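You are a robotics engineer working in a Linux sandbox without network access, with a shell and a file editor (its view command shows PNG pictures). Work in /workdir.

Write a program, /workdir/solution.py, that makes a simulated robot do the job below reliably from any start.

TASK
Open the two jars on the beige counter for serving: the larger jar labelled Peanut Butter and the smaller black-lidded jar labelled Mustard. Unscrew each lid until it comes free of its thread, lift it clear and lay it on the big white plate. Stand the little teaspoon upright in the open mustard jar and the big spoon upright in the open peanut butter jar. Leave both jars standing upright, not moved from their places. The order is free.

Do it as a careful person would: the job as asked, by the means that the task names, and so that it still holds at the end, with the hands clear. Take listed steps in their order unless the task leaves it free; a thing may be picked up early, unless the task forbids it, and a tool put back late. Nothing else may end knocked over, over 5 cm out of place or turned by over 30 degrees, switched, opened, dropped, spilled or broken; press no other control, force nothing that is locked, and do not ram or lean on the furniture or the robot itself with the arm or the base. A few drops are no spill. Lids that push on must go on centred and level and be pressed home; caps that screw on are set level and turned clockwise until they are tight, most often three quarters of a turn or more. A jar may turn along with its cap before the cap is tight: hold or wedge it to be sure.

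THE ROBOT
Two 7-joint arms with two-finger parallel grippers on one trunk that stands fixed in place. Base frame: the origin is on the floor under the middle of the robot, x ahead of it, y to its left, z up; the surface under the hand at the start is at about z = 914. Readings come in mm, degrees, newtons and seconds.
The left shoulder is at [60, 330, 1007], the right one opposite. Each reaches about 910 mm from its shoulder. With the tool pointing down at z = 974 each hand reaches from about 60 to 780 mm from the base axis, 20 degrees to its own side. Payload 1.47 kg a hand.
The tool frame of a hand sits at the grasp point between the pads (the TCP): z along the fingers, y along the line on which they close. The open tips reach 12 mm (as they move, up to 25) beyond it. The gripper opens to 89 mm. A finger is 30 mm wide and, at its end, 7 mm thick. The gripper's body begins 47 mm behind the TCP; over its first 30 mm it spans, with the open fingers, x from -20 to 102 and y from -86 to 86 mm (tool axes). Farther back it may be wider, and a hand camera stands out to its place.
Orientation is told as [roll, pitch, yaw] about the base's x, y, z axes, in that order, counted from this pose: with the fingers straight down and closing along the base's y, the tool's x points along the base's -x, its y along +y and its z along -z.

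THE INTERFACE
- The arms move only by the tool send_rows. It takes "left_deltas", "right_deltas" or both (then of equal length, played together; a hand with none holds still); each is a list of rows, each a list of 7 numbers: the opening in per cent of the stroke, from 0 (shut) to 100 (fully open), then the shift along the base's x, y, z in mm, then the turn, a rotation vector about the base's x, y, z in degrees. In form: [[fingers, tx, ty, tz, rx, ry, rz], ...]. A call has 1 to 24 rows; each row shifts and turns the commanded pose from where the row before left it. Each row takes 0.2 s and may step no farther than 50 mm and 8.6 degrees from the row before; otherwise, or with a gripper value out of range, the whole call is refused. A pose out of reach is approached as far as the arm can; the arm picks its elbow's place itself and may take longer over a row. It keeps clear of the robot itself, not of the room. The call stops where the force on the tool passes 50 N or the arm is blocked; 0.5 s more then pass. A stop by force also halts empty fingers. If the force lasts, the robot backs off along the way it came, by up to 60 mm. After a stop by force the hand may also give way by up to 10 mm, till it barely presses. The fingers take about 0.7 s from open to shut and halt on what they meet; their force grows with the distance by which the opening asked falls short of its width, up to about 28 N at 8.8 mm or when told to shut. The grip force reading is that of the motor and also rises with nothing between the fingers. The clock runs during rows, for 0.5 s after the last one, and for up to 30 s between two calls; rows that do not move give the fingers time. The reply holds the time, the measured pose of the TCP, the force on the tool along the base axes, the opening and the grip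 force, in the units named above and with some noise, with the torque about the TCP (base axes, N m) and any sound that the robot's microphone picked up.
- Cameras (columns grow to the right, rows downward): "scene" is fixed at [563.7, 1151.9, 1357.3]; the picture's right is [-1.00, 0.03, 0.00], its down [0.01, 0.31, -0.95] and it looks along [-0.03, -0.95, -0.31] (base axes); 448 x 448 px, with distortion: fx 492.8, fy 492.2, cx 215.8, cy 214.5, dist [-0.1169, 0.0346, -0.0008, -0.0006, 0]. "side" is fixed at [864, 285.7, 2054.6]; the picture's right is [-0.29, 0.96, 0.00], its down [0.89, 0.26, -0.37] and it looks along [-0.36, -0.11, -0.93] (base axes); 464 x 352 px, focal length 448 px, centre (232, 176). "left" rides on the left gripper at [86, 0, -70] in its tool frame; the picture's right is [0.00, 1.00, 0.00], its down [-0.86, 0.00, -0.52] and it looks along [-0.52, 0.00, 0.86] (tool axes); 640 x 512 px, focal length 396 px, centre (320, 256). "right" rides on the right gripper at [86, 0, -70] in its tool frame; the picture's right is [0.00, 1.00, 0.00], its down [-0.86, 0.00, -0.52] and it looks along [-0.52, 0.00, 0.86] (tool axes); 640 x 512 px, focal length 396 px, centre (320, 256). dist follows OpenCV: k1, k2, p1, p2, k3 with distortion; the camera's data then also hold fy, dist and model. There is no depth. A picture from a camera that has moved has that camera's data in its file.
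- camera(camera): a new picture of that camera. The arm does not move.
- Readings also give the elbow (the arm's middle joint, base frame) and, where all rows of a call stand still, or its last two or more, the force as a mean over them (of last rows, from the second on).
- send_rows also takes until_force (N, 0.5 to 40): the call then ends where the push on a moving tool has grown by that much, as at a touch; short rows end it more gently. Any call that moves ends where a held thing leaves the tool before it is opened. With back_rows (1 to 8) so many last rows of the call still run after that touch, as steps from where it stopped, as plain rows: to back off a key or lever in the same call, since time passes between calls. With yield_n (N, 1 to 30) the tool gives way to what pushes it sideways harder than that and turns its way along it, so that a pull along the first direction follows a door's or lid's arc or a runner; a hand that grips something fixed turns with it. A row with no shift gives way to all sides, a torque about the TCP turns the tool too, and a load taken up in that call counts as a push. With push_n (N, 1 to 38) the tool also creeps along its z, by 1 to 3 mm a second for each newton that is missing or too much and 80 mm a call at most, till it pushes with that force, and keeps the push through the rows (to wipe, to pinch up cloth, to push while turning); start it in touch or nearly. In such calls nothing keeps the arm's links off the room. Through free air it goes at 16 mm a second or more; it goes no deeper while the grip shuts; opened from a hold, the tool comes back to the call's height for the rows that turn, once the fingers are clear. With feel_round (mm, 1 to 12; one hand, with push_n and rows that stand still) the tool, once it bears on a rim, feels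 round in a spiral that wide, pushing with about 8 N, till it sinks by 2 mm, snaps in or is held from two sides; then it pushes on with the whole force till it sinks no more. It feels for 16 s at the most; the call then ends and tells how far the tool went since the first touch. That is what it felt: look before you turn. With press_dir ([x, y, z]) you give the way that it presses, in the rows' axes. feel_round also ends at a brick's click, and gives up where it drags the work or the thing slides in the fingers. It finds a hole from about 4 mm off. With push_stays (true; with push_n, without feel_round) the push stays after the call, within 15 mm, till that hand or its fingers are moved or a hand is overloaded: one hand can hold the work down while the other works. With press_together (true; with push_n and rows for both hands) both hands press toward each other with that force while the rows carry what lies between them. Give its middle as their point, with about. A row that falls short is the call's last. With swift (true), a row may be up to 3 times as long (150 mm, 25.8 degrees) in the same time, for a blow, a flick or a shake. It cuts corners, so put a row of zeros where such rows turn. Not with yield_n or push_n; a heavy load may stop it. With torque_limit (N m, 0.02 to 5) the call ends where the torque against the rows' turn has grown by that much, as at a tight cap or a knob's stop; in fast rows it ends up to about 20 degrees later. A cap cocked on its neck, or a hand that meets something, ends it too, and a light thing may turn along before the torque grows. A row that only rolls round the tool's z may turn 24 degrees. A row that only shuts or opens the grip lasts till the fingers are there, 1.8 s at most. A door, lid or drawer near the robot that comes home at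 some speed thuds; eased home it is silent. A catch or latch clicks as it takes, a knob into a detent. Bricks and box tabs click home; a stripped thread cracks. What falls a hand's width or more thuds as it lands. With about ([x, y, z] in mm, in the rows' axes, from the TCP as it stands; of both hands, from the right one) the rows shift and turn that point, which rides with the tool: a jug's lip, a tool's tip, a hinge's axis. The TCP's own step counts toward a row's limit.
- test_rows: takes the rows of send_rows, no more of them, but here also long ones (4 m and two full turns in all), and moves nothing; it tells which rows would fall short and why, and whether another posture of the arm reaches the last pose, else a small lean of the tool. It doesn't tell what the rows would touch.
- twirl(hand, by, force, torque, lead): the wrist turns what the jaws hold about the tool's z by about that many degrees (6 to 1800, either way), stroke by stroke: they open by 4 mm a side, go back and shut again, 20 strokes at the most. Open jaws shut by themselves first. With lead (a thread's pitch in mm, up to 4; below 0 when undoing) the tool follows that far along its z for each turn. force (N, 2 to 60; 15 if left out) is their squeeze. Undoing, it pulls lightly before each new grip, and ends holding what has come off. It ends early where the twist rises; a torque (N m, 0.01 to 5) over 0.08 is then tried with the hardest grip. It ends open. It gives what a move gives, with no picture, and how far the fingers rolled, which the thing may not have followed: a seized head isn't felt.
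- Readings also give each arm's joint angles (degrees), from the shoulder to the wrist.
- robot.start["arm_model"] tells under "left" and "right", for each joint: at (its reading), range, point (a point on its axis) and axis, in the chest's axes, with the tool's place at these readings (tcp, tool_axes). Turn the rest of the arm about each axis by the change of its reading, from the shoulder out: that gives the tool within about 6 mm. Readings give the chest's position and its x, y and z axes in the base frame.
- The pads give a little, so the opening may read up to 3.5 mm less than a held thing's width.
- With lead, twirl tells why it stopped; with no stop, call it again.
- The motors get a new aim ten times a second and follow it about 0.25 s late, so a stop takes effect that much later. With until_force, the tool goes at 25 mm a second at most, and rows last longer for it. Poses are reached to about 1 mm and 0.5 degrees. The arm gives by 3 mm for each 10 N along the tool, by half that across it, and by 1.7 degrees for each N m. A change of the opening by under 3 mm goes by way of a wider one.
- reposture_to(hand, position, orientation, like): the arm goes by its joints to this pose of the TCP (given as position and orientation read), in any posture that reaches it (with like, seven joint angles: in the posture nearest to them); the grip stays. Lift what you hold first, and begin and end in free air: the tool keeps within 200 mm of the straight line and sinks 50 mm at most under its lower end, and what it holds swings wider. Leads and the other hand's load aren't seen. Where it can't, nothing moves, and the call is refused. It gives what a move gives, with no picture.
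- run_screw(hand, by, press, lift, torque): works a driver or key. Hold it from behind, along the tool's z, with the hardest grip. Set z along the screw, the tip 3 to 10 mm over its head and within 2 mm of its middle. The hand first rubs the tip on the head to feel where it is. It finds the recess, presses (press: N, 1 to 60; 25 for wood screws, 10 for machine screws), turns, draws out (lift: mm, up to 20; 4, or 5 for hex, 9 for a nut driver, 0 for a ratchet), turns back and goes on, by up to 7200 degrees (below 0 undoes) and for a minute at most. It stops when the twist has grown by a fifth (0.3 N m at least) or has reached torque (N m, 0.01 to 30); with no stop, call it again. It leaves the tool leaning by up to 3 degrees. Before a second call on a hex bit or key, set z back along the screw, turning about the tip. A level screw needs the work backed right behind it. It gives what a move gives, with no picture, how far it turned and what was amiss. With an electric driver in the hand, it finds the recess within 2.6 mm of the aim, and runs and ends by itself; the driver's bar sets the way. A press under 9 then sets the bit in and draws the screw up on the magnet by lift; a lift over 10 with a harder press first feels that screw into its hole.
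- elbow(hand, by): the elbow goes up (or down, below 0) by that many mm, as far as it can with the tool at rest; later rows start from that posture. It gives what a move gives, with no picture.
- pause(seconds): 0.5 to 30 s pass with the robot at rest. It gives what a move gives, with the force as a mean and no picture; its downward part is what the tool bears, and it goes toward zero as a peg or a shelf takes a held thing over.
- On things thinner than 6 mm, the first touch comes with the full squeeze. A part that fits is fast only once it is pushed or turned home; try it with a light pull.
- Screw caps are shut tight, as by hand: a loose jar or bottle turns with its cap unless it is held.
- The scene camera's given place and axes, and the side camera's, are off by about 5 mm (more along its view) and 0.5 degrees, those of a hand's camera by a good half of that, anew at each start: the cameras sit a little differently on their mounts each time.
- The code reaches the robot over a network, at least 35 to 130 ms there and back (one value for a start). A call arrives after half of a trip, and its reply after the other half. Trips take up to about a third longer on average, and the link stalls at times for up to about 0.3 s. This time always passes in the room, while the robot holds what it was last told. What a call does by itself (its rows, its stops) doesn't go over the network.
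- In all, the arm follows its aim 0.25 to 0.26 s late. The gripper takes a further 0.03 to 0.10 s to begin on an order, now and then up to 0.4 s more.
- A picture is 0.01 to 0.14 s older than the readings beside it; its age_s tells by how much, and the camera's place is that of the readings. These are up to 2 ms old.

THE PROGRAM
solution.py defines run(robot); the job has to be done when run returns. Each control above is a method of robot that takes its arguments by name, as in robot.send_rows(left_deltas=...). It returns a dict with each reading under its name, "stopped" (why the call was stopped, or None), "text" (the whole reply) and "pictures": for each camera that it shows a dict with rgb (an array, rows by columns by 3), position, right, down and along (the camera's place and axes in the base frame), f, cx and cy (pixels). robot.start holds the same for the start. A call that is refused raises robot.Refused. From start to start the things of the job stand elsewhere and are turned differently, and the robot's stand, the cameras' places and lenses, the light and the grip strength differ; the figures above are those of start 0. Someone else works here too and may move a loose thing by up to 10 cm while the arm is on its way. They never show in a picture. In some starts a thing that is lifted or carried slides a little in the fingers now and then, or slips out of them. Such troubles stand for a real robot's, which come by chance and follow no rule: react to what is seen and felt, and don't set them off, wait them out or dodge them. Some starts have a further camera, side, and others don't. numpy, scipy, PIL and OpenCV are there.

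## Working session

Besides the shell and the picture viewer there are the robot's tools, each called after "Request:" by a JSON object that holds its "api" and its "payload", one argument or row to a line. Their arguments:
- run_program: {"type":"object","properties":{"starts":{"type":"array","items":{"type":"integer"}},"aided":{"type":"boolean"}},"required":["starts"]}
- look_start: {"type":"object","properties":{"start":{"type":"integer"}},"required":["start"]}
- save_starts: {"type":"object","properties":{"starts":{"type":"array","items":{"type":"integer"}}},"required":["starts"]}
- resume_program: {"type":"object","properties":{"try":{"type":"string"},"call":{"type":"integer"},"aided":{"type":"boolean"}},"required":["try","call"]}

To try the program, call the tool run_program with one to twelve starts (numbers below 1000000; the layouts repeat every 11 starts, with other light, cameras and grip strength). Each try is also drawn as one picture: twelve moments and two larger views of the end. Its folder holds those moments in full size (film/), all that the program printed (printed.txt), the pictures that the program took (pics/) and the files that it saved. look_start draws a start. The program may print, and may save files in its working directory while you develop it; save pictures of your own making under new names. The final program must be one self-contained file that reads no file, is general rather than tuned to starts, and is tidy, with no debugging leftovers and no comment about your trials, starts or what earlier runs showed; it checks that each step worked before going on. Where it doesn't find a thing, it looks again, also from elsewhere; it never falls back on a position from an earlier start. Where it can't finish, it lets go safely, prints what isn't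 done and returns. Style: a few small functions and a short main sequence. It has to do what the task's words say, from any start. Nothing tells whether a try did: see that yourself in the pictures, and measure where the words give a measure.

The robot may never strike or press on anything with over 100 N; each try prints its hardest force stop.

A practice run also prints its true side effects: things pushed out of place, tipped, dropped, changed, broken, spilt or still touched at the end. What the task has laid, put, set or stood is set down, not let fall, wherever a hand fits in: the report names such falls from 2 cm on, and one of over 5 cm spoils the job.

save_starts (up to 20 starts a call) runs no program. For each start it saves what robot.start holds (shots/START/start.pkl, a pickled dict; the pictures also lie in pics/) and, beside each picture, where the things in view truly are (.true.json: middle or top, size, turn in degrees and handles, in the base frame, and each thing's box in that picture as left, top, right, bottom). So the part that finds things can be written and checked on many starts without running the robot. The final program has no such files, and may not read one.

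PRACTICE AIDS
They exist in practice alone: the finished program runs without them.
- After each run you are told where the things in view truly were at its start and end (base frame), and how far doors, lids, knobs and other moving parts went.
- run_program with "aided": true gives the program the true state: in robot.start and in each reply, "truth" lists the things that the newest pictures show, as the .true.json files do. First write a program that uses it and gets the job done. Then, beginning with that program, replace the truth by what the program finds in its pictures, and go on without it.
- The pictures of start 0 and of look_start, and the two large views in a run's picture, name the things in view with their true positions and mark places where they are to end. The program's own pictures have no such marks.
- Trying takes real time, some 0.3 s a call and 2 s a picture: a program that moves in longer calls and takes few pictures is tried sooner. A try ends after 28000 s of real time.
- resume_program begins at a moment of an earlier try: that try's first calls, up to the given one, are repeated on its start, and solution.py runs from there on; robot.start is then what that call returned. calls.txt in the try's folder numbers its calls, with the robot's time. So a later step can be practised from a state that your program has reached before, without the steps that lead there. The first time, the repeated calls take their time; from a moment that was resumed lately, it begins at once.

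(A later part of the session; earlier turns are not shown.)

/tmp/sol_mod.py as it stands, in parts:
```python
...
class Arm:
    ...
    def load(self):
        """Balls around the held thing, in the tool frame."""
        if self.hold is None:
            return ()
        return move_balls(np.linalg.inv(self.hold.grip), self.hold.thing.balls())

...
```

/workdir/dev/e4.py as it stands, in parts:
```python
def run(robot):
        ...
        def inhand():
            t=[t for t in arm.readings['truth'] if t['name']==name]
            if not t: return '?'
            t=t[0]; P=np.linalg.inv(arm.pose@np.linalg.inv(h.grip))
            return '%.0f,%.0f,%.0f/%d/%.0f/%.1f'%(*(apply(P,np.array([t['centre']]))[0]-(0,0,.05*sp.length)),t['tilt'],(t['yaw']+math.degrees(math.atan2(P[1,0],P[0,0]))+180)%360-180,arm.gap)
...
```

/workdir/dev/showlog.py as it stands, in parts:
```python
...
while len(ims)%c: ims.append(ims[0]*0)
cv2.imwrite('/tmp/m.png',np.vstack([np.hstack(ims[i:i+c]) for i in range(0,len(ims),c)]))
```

Request:
{"api": "run_program", "payload": {
  "starts": [0,2,3,4,6,8,9,11,13,14,15,17],
  "aided": true
}}

```text
start 0: the program ran to its end; ended at 160 s after 102 calls; force stops 0; side effects: none; picture: runs/023_start0/film.png
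truly, at the start (base frame, mm): peanut butter jar middle [521.0, 149.0, 969.0], turned -130.0 degrees; dinner plate middle [736.0, 91.0, 926.0], turned 0.0 degrees; mustard jar middle [407.0, -148.0, 957.0], turned 129.0 degrees; teaspoon middle [487.0, -46.0, 921.0], turned 21.0 degrees; spoon middle [629.0, 481.0, 923.0], turned 67.0 degrees; lid middle [407.0, -148.0, 997.0], turned 129.0 degrees; lid middle [521.0, 149.0, 1017.0], turned -130.0 degrees
truly, at the end (base frame, mm): peanut butter jar middle [521.0, 149.0, 969.0], turned -130.0 degrees; dinner plate middle [736.0, 91.0, 926.0], turned 0.0 degrees; mustard jar middle [407.0, -148.0, 957.0], turned 129.0 degrees; teaspoon middle [487.0, -46.0, 921.0], turned 21.0 degrees; spoon middle [629.0, 480.0, 923.0], turned 67.0 degrees; salt shaker middle [682.0, -200.0, 958.0], turned -90.0 degrees; lid middle [521.0, 149.0, 1017.0], turned -130.0 degrees; lid middle [407.0, -148.0, 997.0], turned 129.0 degrees
teaspoon from 0 ff [7. 8. 8.] 0,-0,-1/1/0/8.7 0,-0,-0/1/-0/8.7 0,0,-0/1/0/8.7 0,-0,-1/1/-0/8.7 1,0,0/1/0/8.7 -0,-0,-0/1/-0/8.7 1,0,-1/1/0/8.7 1,-1,-1/2/-0/8.7 1,0,-1/2/0/8.7 -0,-0,-1/2/-0/8.7
teaspoon from 5 ff [7. 7. 7.] -1,-1,0/5/0/9.0 -1,-1,-1/5/0/9.0
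spoon from 0 ff [28. 28. 28.] -0,0,-1/1/-0/7.5 0,1,-1/1/0/7.5 1,0,-1/1/0/7.5
spoon from 0 ff [28. 28. 28.] -0,-0,-1/1/0/7.4 0,0,-0/1/-0/7.4 -0,0,-1/1/0/7.4 -0,-0,-1/1/-0/7.4 0,-0,-1/1/0/7.4 -0,-1,-0/0/0/7.4 0,0,-1/0/0/7.4

start 2: the program ran to its end; ended at 166 s after 101 calls; force stops 0; side effects: none; picture: runs/023_start2/film.png
truly, at the start (base frame, mm): peanut butter jar middle [351.0, -162.0, 969.0], turned 34.0 degrees; dinner plate middle [751.0, 63.0, 926.0], turned 77.0 degrees; mustard jar middle [392.0, -295.0, 957.0], turned 21.0 degrees; teaspoon middle [630.0, -485.0, 921.0], turned 171.0 degrees; spoon middle [536.0, 195.0, 923.0], turned 104.0 degrees; lid middle [351.0, -162.0, 1017.0], turned 34.0 degrees; lid middle [392.0, -295.0, 997.0], turned 21.0 degrees
truly, at the end (base frame, mm): peanut butter jar middle [351.0, -162.0, 969.0], turned 34.0 degrees; dinner plate middle [751.0, 63.0, 926.0], turned 77.0 degrees; mustard jar middle [392.0, -295.0, 957.0], turned 21.0 degrees; teaspoon middle [631.0, -484.0, 921.0], turned 171.0 degrees; spoon middle [535.0, 199.0, 923.0], turned 103.0 degrees; salt shaker middle [750.0, -353.0, 958.0], turned -90.0 degrees; lid middle [392.0, -295.0, 997.0], turned 21.0 degrees; lid middle [351.0, -162.0, 1017.0], turned 34.0 degrees
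teaspoon from 0 ff [7. 8. 7.] 0,-1,-0/2/-0/9.2 0,0,-0/2/-0/9.2
teaspoon from 5 ff [6. 6. 6.] -1,-0,-1/5/-0/8.6 -1,-0,-0/5/-0/8.6
spoon from 0 ff [28. 28. 28.] 1,0,-1/1/0/7.6 1,-0,-1/0/-0/7.6 1,0,-1/1/0/7.6 0,0,-1/1/-0/7.6 1,0,-0/1/0/7.6 1,-0,-0/1/-0/7.6 1,1,-1/1/0/7.6 0,1,-1/1/0/7.6
spoon from 0 ff [28. 28. 28.] 1,-1,-1/0/-1/7.5 1,1,-0/1/-1/7.5 1,-1,-1/1/-1/7.5 0,0,-1/1/-1/7.5

start 3: the program ran to its end; ended at 165 s after 100 calls; force stops 0; side effects: none; picture: runs/023_start3/film.png
truly, at the start (base frame, mm): peanut butter jar middle [547.0, 302.0, 969.0], turned -29.0 degrees; dinner plate middle [797.0, 179.0, 926.0], turned 81.0 degrees; mustard jar middle [642.0, -176.0, 957.0], turned -12.0 degrees; teaspoon middle [419.0, -318.0, 921.0], turned 35.0 degrees; spoon middle [517.0, 549.0, 923.0], turned 10.0 degrees; lid middle [642.0, -176.0, 997.0], turned -12.0 degrees; lid middle [547.0, 302.0, 1017.0], turned -29.0 degrees
truly, at the end (base frame, mm): peanut butter jar middle [547.0, 302.0, 969.0], turned -29.0 degrees; dinner plate middle [797.0, 179.0, 926.0], turned 81.0 degrees; mustard jar middle [642.0, -176.0, 957.0], turned -12.0 degrees; teaspoon middle [418.0, -317.0, 921.0], turned 36.0 degrees; spoon middle [586.0, 584.0, 923.0], turned 5.0 degrees; lid middle [547.0, 302.0, 1017.0], turned -29.0 degrees; lid middle [642.0, -176.0, 997.0], turned -12.0 degrees; towel drawer middle [586.0, -393.0, 751.0], slid to 0.0 (shut 0.0, open 380.0); salt shaker middle [785.0, -200.0, 958.0], turned -90.0 degrees
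truly, parts that move: towel drawer slides from 0 (shut) to 380 (open) mm: 0 at the start, 0 to 0 on the way, 0 at the end
teaspoon from 0 ff [8. 7. 8.] 0,0,-0/1/-0/8.6 0,-0,-0/2/-0/8.6 -0,-0,-1/2/0/8.6 1,0,-1/2/-0/8.6 1,0,-0/2/0/8.6 1,-1,-1/2/-0/8.6 0,-0,-1/2/0/8.6 1,-0,0/2/-0/8.6 0,-0,-1/2/0/8.6 -0,1,-1/2/0/8.6
teaspoon from 5 ff [8. 8. 8.] 0,-0,-0/6/-0/8.6 -0,-0,-0/6/0/8.6 0,0,-1/6/-0/8.6 -0,-0,-1/6/0/8.6 -0,0,-1/6/0/8.6
spoon from 0 ff [23. 22. 23.] 73,15,-100/4/2/0.0 133,5,-159/4/2/0.0 89,-18,-119/4/2/0.0 133,7,-160/4/2/0.0 88,-18,-119/4/2/0.0 134,6,-161/4/2/0.0 88,-17,-120/4/2/0.0 132,6,-160/4/2/0.0 88,-16,-120/4/2/0.0 133,6,-160/4/2/0.0 89,-16,-120/4/2/0.0
MOVED Place(x=517.0, y=549.0, height=0, heading=10.0) Place(x=585.0, y=585.0, height=0, heading=5.0)
spoon from 0 ff [28. 28. 28.] 0,0,-1/1/-0/7.5 0,-0,-1/1/-0/7.5

start 4: the program ran to its end; ended at 163 s after 102 calls; force stops 0; side effects: none; picture: runs/023_start4/film.png
truly, at the start (base frame, mm): peanut butter jar middle [564.0, 266.0, 969.0], turned -27.0 degrees; dinner plate middle [879.0, 240.0, 926.0], turned 161.0 degrees; mustard jar middle [533.0, 101.0, 957.0], turned -16.0 degrees; teaspoon middle [573.0, -97.0, 921.0], turned 12.0 degrees; spoon middle [521.0, 456.0, 923.0], turned -90.0 degrees; lid middle [533.0, 101.0, 997.0], turned -16.0 degrees; lid middle [564.0, 266.0, 1017.0], turned -27.0 degrees
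truly, at the end (base frame, mm): peanut butter jar middle [564.0, 266.0, 969.0], turned -27.0 degrees; dinner plate middle [879.0, 240.0, 926.0], turned 161.0 degrees; mustard jar middle [533.0, 101.0, 957.0], turned -16.0 degrees; teaspoon middle [573.0, -96.0, 921.0], turned 12.0 degrees; spoon middle [521.0, 455.0, 923.0], turned -90.0 degrees; lid middle [564.0, 266.0, 1017.0], turned -27.0 degrees; cutlery drawer middle [586.0, 622.0, 751.0], slid to 0.0 (shut 0.0, open 380.0); lid middle [533.0, 101.0, 997.0], turned -16.0 degrees; utensil drawer middle [586.0, 112.0, 751.0], slid to 0.0 (shut 0.0, open 380.0)
truly, parts that move: utensil drawer slides from 0 (shut) to 380 (open) mm: 0 at the start, 0 to 0 on the way, 0 at the end; cutlery drawer slides from 0 (shut) to 380 (open) mm: 0 at the start, 0 to 0 on the way, 0 at the end
teaspoon from 0 ff [8. 8. 8.] -0,-0,-0/0/0/8.7 -0,-0,0/0/-0/8.7 -0,0,-0/1/-0/8.7 0,0,-0/0/0/8.7 0,0,-1/1/0/8.7 -0,1,-1/1/-0/8.7 -0,0,-0/1/0/8.7
teaspoon from 0 ff [7. 8. 8.] 0,0,0/0/-0/8.9 -0,0,-0/0/-1/8.9 0,-0,-1/0/-0/8.9 1,-0,-0/0/-1/8.9 0,0,-1/0/-0/8.9 0,-0,0/0/-0/8.9
spoon from 0 ff [28. 28. 28.] 1,0,-0/0/0/7.7 0,0,-1/0/0/7.7
spoon from 0 ff [28. 29. 28.] 1,0,-1/1/-1/7.5 1,0,-1/1/0/7.5 1,-0,-0/1/-1/7.5 0,0,-1/1/0/7.5 -0,0,-1/1/0/7.5

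start 6: the program ran to its end; ended at 167 s after 100 calls; force stops 0; side effects: none; picture: runs/023_start6/film.png
truly, at the start (base frame, mm): peanut butter jar middle [511.0, 193.0, 969.0], turned -5.0 degrees; dinner plate middle [728.0, 90.0, 926.0], turned 173.0 degrees; mustard jar middle [452.0, -124.0, 957.0], turned -133.0 degrees; teaspoon middle [708.0, -306.0, 921.0], turned 76.0 degrees; spoon middle [555.0, 311.0, 923.0], turned -18.0 degrees; lid middle [452.0, -124.0, 997.0], turned -133.0 degrees; lid middle [511.0, 193.0, 1017.0], turned -5.0 degrees
truly, at the end (base frame, mm): peanut butter jar middle [511.0, 193.0, 969.0], turned -5.0 degrees; dinner plate middle [728.0, 90.0, 926.0], turned 173.0 degrees; mustard jar middle [452.0, -124.0, 957.0], turned -133.0 degrees; teaspoon middle [708.0, -307.0, 921.0], turned 76.0 degrees; spoon middle [622.0, 344.0, 923.0], turned -19.0 degrees; lid middle [511.0, 193.0, 1017.0], turned -5.0 degrees; salt shaker middle [835.0, -150.0, 958.0], turned -90.0 degrees; lid middle [452.0, -124.0, 997.0], turned -133.0 degrees
teaspoon from 0 ff [7. 7. 8.] 0,-0,-0/3/0/9.1 -0,-1,-1/3/-0/9.1 0,-0,-0/3/-0/9.1
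teaspoon from 5 ff [6. 7. 7.] 0,0,-0/5/-0/9.0 -0,-0,-0/5/-0/9.0
spoon from 0 ff [23. 23. 23.] 53,54,-101/14/1/0.0 110,72,-161/14/1/0.0 83,30,-120/14/1/0.0 112,73,-161/14/1/0.0 83,31,-120/14/1/0.0 111,73,-160/14/1/0.0 83,30,-119/14/1/0.0 110,72,-162/14/1/0.0 83,31,-121/14/1/0.0 110,72,-161/14/1/0.0 83,31,-120/14/1/0.0
MOVED Place(x=555.0, y=311.0, height=0, heading=-18.0) Place(x=622.0, y=345.0, height=0, heading=-17.0)
spoon from 14 ff [28. 28. 28.] 1,-1,-0/13/-2/7.6 1,-0,-1/14/-2/7.6 1,-1,-0/14/-2/7.6

start 8: the program ran to its end; ended at 157 s after 100 calls; force stops 0; side effects: none; picture: runs/023_start8/film.png
truly, at the start (base frame, mm): peanut butter jar middle [601.0, -205.0, 969.0], turned -135.0 degrees; dinner plate middle [681.0, 91.0, 926.0], turned 8.0 degrees; mustard jar middle [473.0, -172.0, 957.0], turned -168.0 degrees; teaspoon middle [446.0, -499.0, 921.0], turned 150.0 degrees; spoon middle [611.0, 340.0, 923.0], turned -25.0 degrees; lid middle [473.0, -172.0, 997.0], turned -168.0 degrees; lid middle [601.0, -205.0, 1017.0], turned -135.0 degrees
truly, at the end (base frame, mm): peanut butter jar middle [601.0, -205.0, 969.0], turned -135.0 degrees; dinner plate middle [681.0, 91.0, 926.0], turned 8.0 degrees; mustard jar middle [473.0, -172.0, 957.0], turned -168.0 degrees; teaspoon middle [447.0, -499.0, 921.0], turned 148.0 degrees; spoon middle [613.0, 340.0, 923.0], turned -25.0 degrees; salt shaker middle [750.0, -411.0, 958.0], turned -90.0 degrees; lid middle [601.0, -205.0, 1017.0], turned -135.0 degrees; lid middle [473.0, -172.0, 997.0], turned -168.0 degrees
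teaspoon from 0 ff [8. 7. 8.] -0,-0,-1/1/-0/8.5 -0,-0,-0/1/-0/8.5
teaspoon from 0 ff [8. 8. 8.] 0,0,-1/1/-1/8.7 -0,0,-0/1/-1/8.7
spoon from 0 ff [28. 29. 28.] 0,-0,-1/0/0/7.7 0,1,-1/0/-0/7.7 0,1,-1/0/0/7.7 -0,-0,-0/1/-0/7.7 0,-0,-0/1/-0/7.7
spoon from 0 ff [28. 28. 28.] 2,0,-1/0/0/7.4 1,-0,-1/1/-0/7.4 1,-0,-1/1/-0/7.4

start 9: the program ran to its end; ended at 157 s after 100 calls; force stops 0; side effects: none; picture: runs/023_start9/film.png
truly, at the start (base frame, mm): peanut butter jar middle [377.0, 4.0, 969.0], turned 139.0 degrees; dinner plate middle [822.0, 30.0, 926.0], turned -90.0 degrees; mustard jar middle [585.0, -318.0, 957.0], turned 150.0 degrees; teaspoon middle [685.0, -426.0, 921.0], turned 16.0 degrees; spoon middle [522.0, 292.0, 923.0], turned -129.0 degrees; lid middle [377.0, 4.0, 1017.0], turned 139.0 degrees; lid middle [585.0, -318.0, 997.0], turned 150.0 degrees
truly, at the end (base frame, mm): peanut butter jar middle [377.0, 4.0, 969.0], turned 139.0 degrees; dinner plate middle [822.0, 30.0, 926.0], turned -90.0 degrees; mustard jar middle [585.0, -318.0, 957.0], turned 150.0 degrees; teaspoon middle [684.0, -427.0, 921.0], turned 15.0 degrees; spoon middle [523.0, 292.0, 923.0], turned -129.0 degrees; lid middle [585.0, -318.0, 997.0], turned 150.0 degrees; salt shaker middle [882.0, -250.0, 958.0], turned -90.0 degrees; lid middle [377.0, 4.0, 1017.0], turned 139.0 degrees
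teaspoon from 0 ff [7. 7. 6.] -1,-0,-0/1/-0/8.8 -1,0,0/1/0/8.8 -1,-0,-1/1/-0/8.8 -1,-0,-0/1/0/8.8
teaspoon from 0 ff [7. 7. 7.] 1,-0,-1/1/-1/8.6 0,-0,-2/2/-1/8.6 1,-0,-2/2/-1/8.6
spoon from 0 ff [28. 28. 28.] -1,0,-1/1/-0/7.4 0,0,-1/1/-0/7.4
spoon from 0 ff [28. 28. 28.] -0,0,-1/0/-0/7.9 -0,0,-1/0/-0/7.9

start 11: the program ran to its end; ended at 170 s after 102 calls; force stops 0; side effects: none; picture: runs/023_start11/film.png
truly, at the start (base frame, mm): peanut butter jar middle [521.0, 149.0, 969.0], turned -130.0 degrees; dinner plate middle [736.0, 91.0, 926.0], turned 0.0 degrees; mustard jar middle [407.0, -148.0, 957.0], turned 129.0 degrees; teaspoon middle [487.0, -46.0, 921.0], turned 21.0 degrees; spoon middle [629.0, 481.0, 923.0], turned 67.0 degrees; lid middle [521.0, 149.0, 1017.0], turned -130.0 degrees; lid middle [407.0, -148.0, 997.0], turned 129.0 degrees
truly, at the end (base frame, mm): peanut butter jar middle [521.0, 149.0, 969.0], turned -130.0 degrees; dinner plate middle [736.0, 91.0, 926.0], turned 0.0 degrees; mustard jar middle [407.0, -148.0, 957.0], turned 129.0 degrees; teaspoon middle [484.0, -47.0, 921.0], turned 21.0 degrees; spoon middle [624.0, 578.0, 923.0], turned 64.0 degrees; cutlery drawer middle [486.0, 622.0, 751.0], slid to 0.0 (shut 0.0, open 380.0); salt shaker middle [682.0, -200.0, 958.0], turned -90.0 degrees; lid middle [521.0, 149.0, 1017.0], turned -130.0 degrees; lid middle [407.0, -148.0, 997.0], turned 129.0 degrees
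truly, parts that move: utensil drawer slides from 0 (shut) to 380 (open) mm: 0 at the start, 0 to 0 on the way, 0 at the end; towel drawer slides from 0 (shut) to 380 (open) mm: 0 at the start, 0 to 0 on the way, 0 at the end; cutlery drawer slides from 0 (shut) to 380 (open) mm: 0 at the start, 0 to 0 on the way, 0 at the end
teaspoon from 0 ff [7. 7. 8.] 0,-0,-0/1/0/8.7 0,1,0/2/0/8.7 0,-1,-0/2/0/8.7
teaspoon from 5 ff [5. 5. 5.] -1,-1,-1/5/0/8.9 -1,-0,-1/6/0/8.9 -1,-0,-1/5/0/8.9 -0,-1,-1/6/0/8.9 -0,-0,-1/6/0/8.9
spoon from 0 ff [28. 28. 28.] 2,0,-1/1/-0/7.5 1,1,-2/1/-0/7.5 1,0,-1/1/0/7.5 2,1,-1/1/-0/7.5 2,0,-0/1/0/7.5 1,0,-1/1/-0/7.5 1,0,-1/1/0/7.5 2,-0,-1/1/-0/7.5 2,0,-1/1/0/7.5 2,-0,-1/1/-0/7.5
spoon from 0 ff [23. 23. 23.] 86,42,-100/17/-3/0.0 107,-13,-160/17/-3/0.0 66,11,-120/17/-3/0.0 108,-13,-158/17/-3/0.0 65,12,-118/17/-3/0.0 108,-15,-159/17/-3/0.0 66,13,-118/17/-3/0.0 108,-14,-158/17/-3/0.0 64,12,-118/17/-3/0.0 109,-14,-158/17/-3/0.0 66,12,-119/17/-3/0.0

start 13: the program ran to its end; ended at 164 s after 100 calls; force stops 0; side effects: none; picture: runs/023_start13/film.png
truly, at the start (base frame, mm): peanut butter jar middle [351.0, -162.0, 969.0], turned 34.0 degrees; dinner plate middle [751.0, 63.0, 926.0], turned 77.0 degrees; mustard jar middle [392.0, -295.0, 957.0], turned 21.0 degrees; teaspoon middle [630.0, -485.0, 921.0], turned 171.0 degrees; spoon middle [536.0, 195.0, 923.0], turned 104.0 degrees; lid middle [351.0, -162.0, 1017.0], turned 34.0 degrees; lid middle [392.0, -295.0, 997.0], turned 21.0 degrees
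truly, at the end (base frame, mm): peanut butter jar middle [351.0, -162.0, 969.0], turned 34.0 degrees; dinner plate middle [751.0, 63.0, 926.0], turned 77.0 degrees; mustard jar middle [392.0, -295.0, 957.0], turned 21.0 degrees; teaspoon middle [515.0, -503.0, 921.0], turned -176.0 degrees; spoon middle [536.0, 194.0, 923.0], turned 104.0 degrees; salt shaker middle [750.0, -353.0, 958.0], turned -90.0 degrees; lid middle [392.0, -295.0, 997.0], turned 21.0 degrees; lid middle [351.0, -162.0, 1017.0], turned 34.0 degrees
teaspoon from 0 ff [0. 0. 0.] 66,42,-99/0/7/5.4 8,31,-158/0/7/5.4 42,68,-119/0/7/5.4 8,32,-159/0/7/5.4 42,69,-119/0/7/5.4 8,32,-160/0/7/5.4 42,69,-119/0/7/5.4 7,32,-160/0/7/5.4 43,69,-120/0/7/5.4 8,30,-160/0/7/5.4 43,68,-118/0/7/5.4
MOVED Place(x=630.0, y=-485.0, height=0, heading=171.0) Place(x=558.0, y=-516.0, height=0, heading=178.0)
   STOP right stopped in row 6 (right hand): the held thing left the tool; the commanded pose is now the measured one [ 569.9 -489.9 1061.5]
teaspoon from 0 ff [7. 7. 0.] -0,-0,-0/1/-1/8.9 -0,-0,-1/2/-1/8.9 -0,0,-1/3/-0/8.9 20,20,-123/0/1/6.0
spoon from 0 ff [28. 28. 28.] -0,-0,-1/0/-0/7.4 -1,0,-1/1/0/7.4 -0,-1,-0/1/-0/7.4 -1,-0,-1/0/-0/7.4 -1,0,-1/1/-0/7.4 -1,0,-1/1/0/7.4 -0,0,-1/1/-0/7.4
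spoon from 0 ff [28. 28. 28.] -1,-0,-1/0/0/7.5 -1,-0,-0/1/0/7.5 0,-0,-1/1/0/7.5

start 14: the program ran to its end; ended at 144 s after 91 calls; force stops 0; side effects: teaspoon on the floor; picture: runs/023_start14/film.png
truly, at the start (base frame, mm): peanut butter jar middle [547.0, 302.0, 969.0], turned -29.0 degrees; dinner plate middle [797.0, 179.0, 926.0], turned 81.0 degrees; mustard jar middle [642.0, -176.0, 957.0], turned -12.0 degrees; teaspoon middle [419.0, -318.0, 921.0], turned 35.0 degrees; spoon middle [517.0, 549.0, 923.0], turned 10.0 degrees; lid middle [547.0, 302.0, 1017.0], turned -29.0 degrees; lid middle [642.0, -176.0, 997.0], turned -12.0 degrees
truly, at the end (base frame, mm): peanut butter jar middle [547.0, 302.0, 969.0], turned -29.0 degrees; dinner plate middle [797.0, 179.0, 926.0], turned 81.0 degrees; mustard jar middle [642.0, -176.0, 957.0], turned -12.0 degrees; teaspoon middle [441.0, -285.0, 7.0], turned 83.0 degrees; spoon middle [515.0, 549.0, 923.0], turned 10.0 degrees; lid middle [547.0, 302.0, 1017.0], turned -29.0 degrees; lid middle [642.0, -176.0, 997.0], turned -12.0 degrees; salt shaker middle [785.0, -200.0, 958.0], turned -90.0 degrees
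truly, parts that move: towel drawer slides from 0 (shut) to 380 (open) mm: 0 at the start, 0 to 0 on the way, 0 at the end
   STOP right stopped in row 8 (right hand): the held thing left the tool; the commanded pose is now the measured one [ 340.2 -337.6 1090.6]
teaspoon from 0 ff [8. 7. 0.] -0,-0,0/1/-0/8.7 75,-5,-1066/0/48/5.5
MOVED Place(x=419.0, y=-318.0, height=0, heading=35.0) Place(x=441.0, y=-285.0, height=0, heading=83.0)
teaspoon from 0 ff [0. 0. 0.] -1,0,-1013/0/0/5.4 6,-59,-1075/0/0/5.4 -29,-25,-1033/0/0/5.4 6,-59,-1073/0/0/5.4 -20,-23,-1033/0/-0/5.4 13,-58,-1074/0/-0/5.4 -21,-23,-1034/0/-0/5.4 13,-57,-1074/0/-0/5.4 -20,-23,-1033/0/-0/5.4 13,-58,-1073/0/-0/5.4 -20,-23,-1033/0/-0/5.4
spoon from 0 ff [28. 28. 28.] -0,0,-0/0/0/7.7 -1,-0,-1/1/0/7.7 -1,-1,-1/1/0/7.7
spoon from 0 ff [28. 28. 27.] 1,-0,-1/0/-1/7.5 1,-0,-1/1/-1/7.5 1,-0,-1/3/0/7.5 1,-1,-1/3/0/7.5

start 15: the program ran to its end; ended at 163 s after 102 calls; force stops 0; side effects: none; picture: runs/023_start15/film.png
truly, at the start (base frame, mm): peanut butter jar middle [564.0, 266.0, 969.0], turned -27.0 degrees; dinner plate middle [879.0, 240.0, 926.0], turned 161.0 degrees; mustard jar middle [533.0, 101.0, 957.0], turned -16.0 degrees; teaspoon middle [573.0, -97.0, 921.0], turned 12.0 degrees; spoon middle [521.0, 456.0, 923.0], turned -90.0 degrees; lid middle [564.0, 266.0, 1017.0], turned -27.0 degrees; lid middle [533.0, 101.0, 997.0], turned -16.0 degrees
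truly, at the end (base frame, mm): peanut butter jar middle [564.0, 266.0, 969.0], turned -27.0 degrees; dinner plate middle [879.0, 240.0, 926.0], turned 161.0 degrees; mustard jar middle [533.0, 101.0, 957.0], turned -16.0 degrees; teaspoon middle [575.0, -98.0, 921.0], turned 11.0 degrees; spoon middle [523.0, 456.0, 923.0], turned -90.0 degrees; lid middle [564.0, 266.0, 1017.0], turned -27.0 degrees; lid middle [533.0, 101.0, 997.0], turned -16.0 degrees
teaspoon from 0 ff [8. 8. 8.] -0,1,-0/0/0/8.6 0,0,-0/0/0/8.6
teaspoon from 0 ff [7. 7. 7.] -0,-0,0/0/-1/8.7 0,-0,0/0/-1/8.7
spoon from 0 ff [28. 28. 28.] 0,1,-1/4/0/7.8 -0,-0,-1/4/-0/7.8 0,1,-0/4/0/7.8 -0,1,-1/4/-0/7.8
spoon from 4 ff [29. 28. 28.] -0,-0,-1/4/0/7.6 0,0,-1/3/0/7.6 0,1,-1/3/0/7.6

start 17: the program ran to its end; ended at 159 s after 100 calls; force stops 0; side effects: none; picture: runs/023_start17/film.png
truly, at the start (base frame, mm): peanut butter jar middle [511.0, 193.0, 969.0], turned -5.0 degrees; dinner plate middle [728.0, 90.0, 926.0], turned 173.0 degrees; mustard jar middle [452.0, -124.0, 957.0], turned -133.0 degrees; teaspoon middle [708.0, -306.0, 921.0], turned 76.0 degrees; spoon middle [555.0, 311.0, 923.0], turned -18.0 degrees; lid middle [511.0, 193.0, 1017.0], turned -5.0 degrees; lid middle [452.0, -124.0, 997.0], turned -133.0 degrees
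truly, at the end (base frame, mm): peanut butter jar middle [511.0, 193.0, 969.0], turned -5.0 degrees; dinner plate middle [728.0, 90.0, 926.0], turned 173.0 degrees; mustard jar middle [452.0, -124.0, 957.0], turned -133.0 degrees; teaspoon middle [707.0, -308.0, 921.0], turned 75.0 degrees; spoon middle [555.0, 311.0, 923.0], turned -19.0 degrees; lid middle [511.0, 193.0, 1017.0], turned -5.0 degrees; salt shaker middle [835.0, -150.0, 958.0], turned -90.0 degrees; lid middle [452.0, -124.0, 997.0], turned -133.0 degrees
teaspoon from 0 ff [8. 8. 8.] -1,0,0/0/-0/8.6 -0,0,-1/0/-0/8.6
teaspoon from 0 ff [18. 18. 18.] -0,-0,-0/1/-1/8.8 -1,-1,-0/1/-1/8.8
spoon from 0 ff [28. 28. 28.] 0,-0,-1/0/-1/7.4 1,-0,-2/0/-1/7.4
spoon from 0 ff [28. 28. 28.] -1,0,-1/1/-0/7.6 0,0,-1/1/-0/7.6
```

```bash
cd /workdir; python - <<'E'
import pickle,cv2,numpy as np
ims=[]
for s in (0,3,6,8,9,11,13,14,15,17):
    L=pickle.load(open(f'runs/023_start{s}/log.pkl','rb'))['log']
    for i in (0,3) if s%2 else (1,2):
        im=cv2.resize(cv2.imdecode(L[i]['png'],1)[...,::-1],(400,320),interpolation=cv2.INTER_AREA); cv2.putText(im,f'{s} {i}',(3,14),0,.5,(0,255,0),1); ims.append(im)
cv2.imwrite('/tmp/m.png',np.vstack([np.hstack(ims[i:i+4]) for i in range(0,len(ims),4)]))
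print({k:v for k,v in L[0].items() if k not in('png','truth','readings')})
for s in (0,3,6,8,9,11,13,14,15,17):
    L=pickle.load(open(f'runs/023_start{s}/log.pkl','rb'))['log']
    print(s,[(p['f'],p['cx'],p['cy'],p.get('dist'),cv2.imdecode(p['png'],1).shape) for p in L[:2]])
E
```

```text
{'position': array([ 620.3,  420.5, 1392.2]), 'right': array([ 0.0014, -1.    ,  0.0025]), 'down': array([-1.0e+00, -1.4e-03, -4.0e-04]), 'along': array([ 4.0e-04, -2.5e-03, -1.0e+00]), 'f': 395.9, 'cx': 320.0, 'cy': 256.0, 'age_s': 0.049, 'by': ['look_down', 'survey', 'run'], 'side': 'left', 'holds': {'left': None, 'right': None}}
0 [(395.9, 320.0, 256.0, None, (512, 640, 3)), (395.9, 320.0, 256.0, None, (512, 640, 3))]
3 [(395.9, 320.0, 256.0, None, (512, 640, 3)), (395.9, 320.0, 256.0, None, (512, 640, 3))]
6 [(395.9, 320.0, 256.0, None, (512, 640, 3)), (395.9, 320.0, 256.0, None, (512, 640, 3))]
8 [(395.9, 320.0, 256.0, None, (512, 640, 3)), (395.9, 320.0, 256.0, None, (512, 640, 3))]
9 [(395.9, 320.0, 256.0, None, (512, 640, 3)), (395.9, 320.0, 256.0, None, (512, 640, 3))]
11 [(395.9, 320.0, 256.0, None, (512, 640, 3)), (395.9, 320.0, 256.0, None, (512, 640, 3))]
13 [(395.9, 320.0, 256.0, None, (512, 640, 3)), (395.9, 320.0, 256.0, None, (512, 640, 3))]
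14 [(395.9, 320.0, 256.0, None, (512, 640, 3)), (395.9, 320.0, 256.0, None, (512, 640, 3))]
15 [(395.9, 320.0, 256.0, None, (512, 640, 3)), (395.9, 320.0, 256.0, None, (512, 640, 3))]
17 [(395.9, 320.0, 256.0, None, (512, 640, 3)), (395.9, 320.0, 256.0, None, (512, 640, 3))]
```

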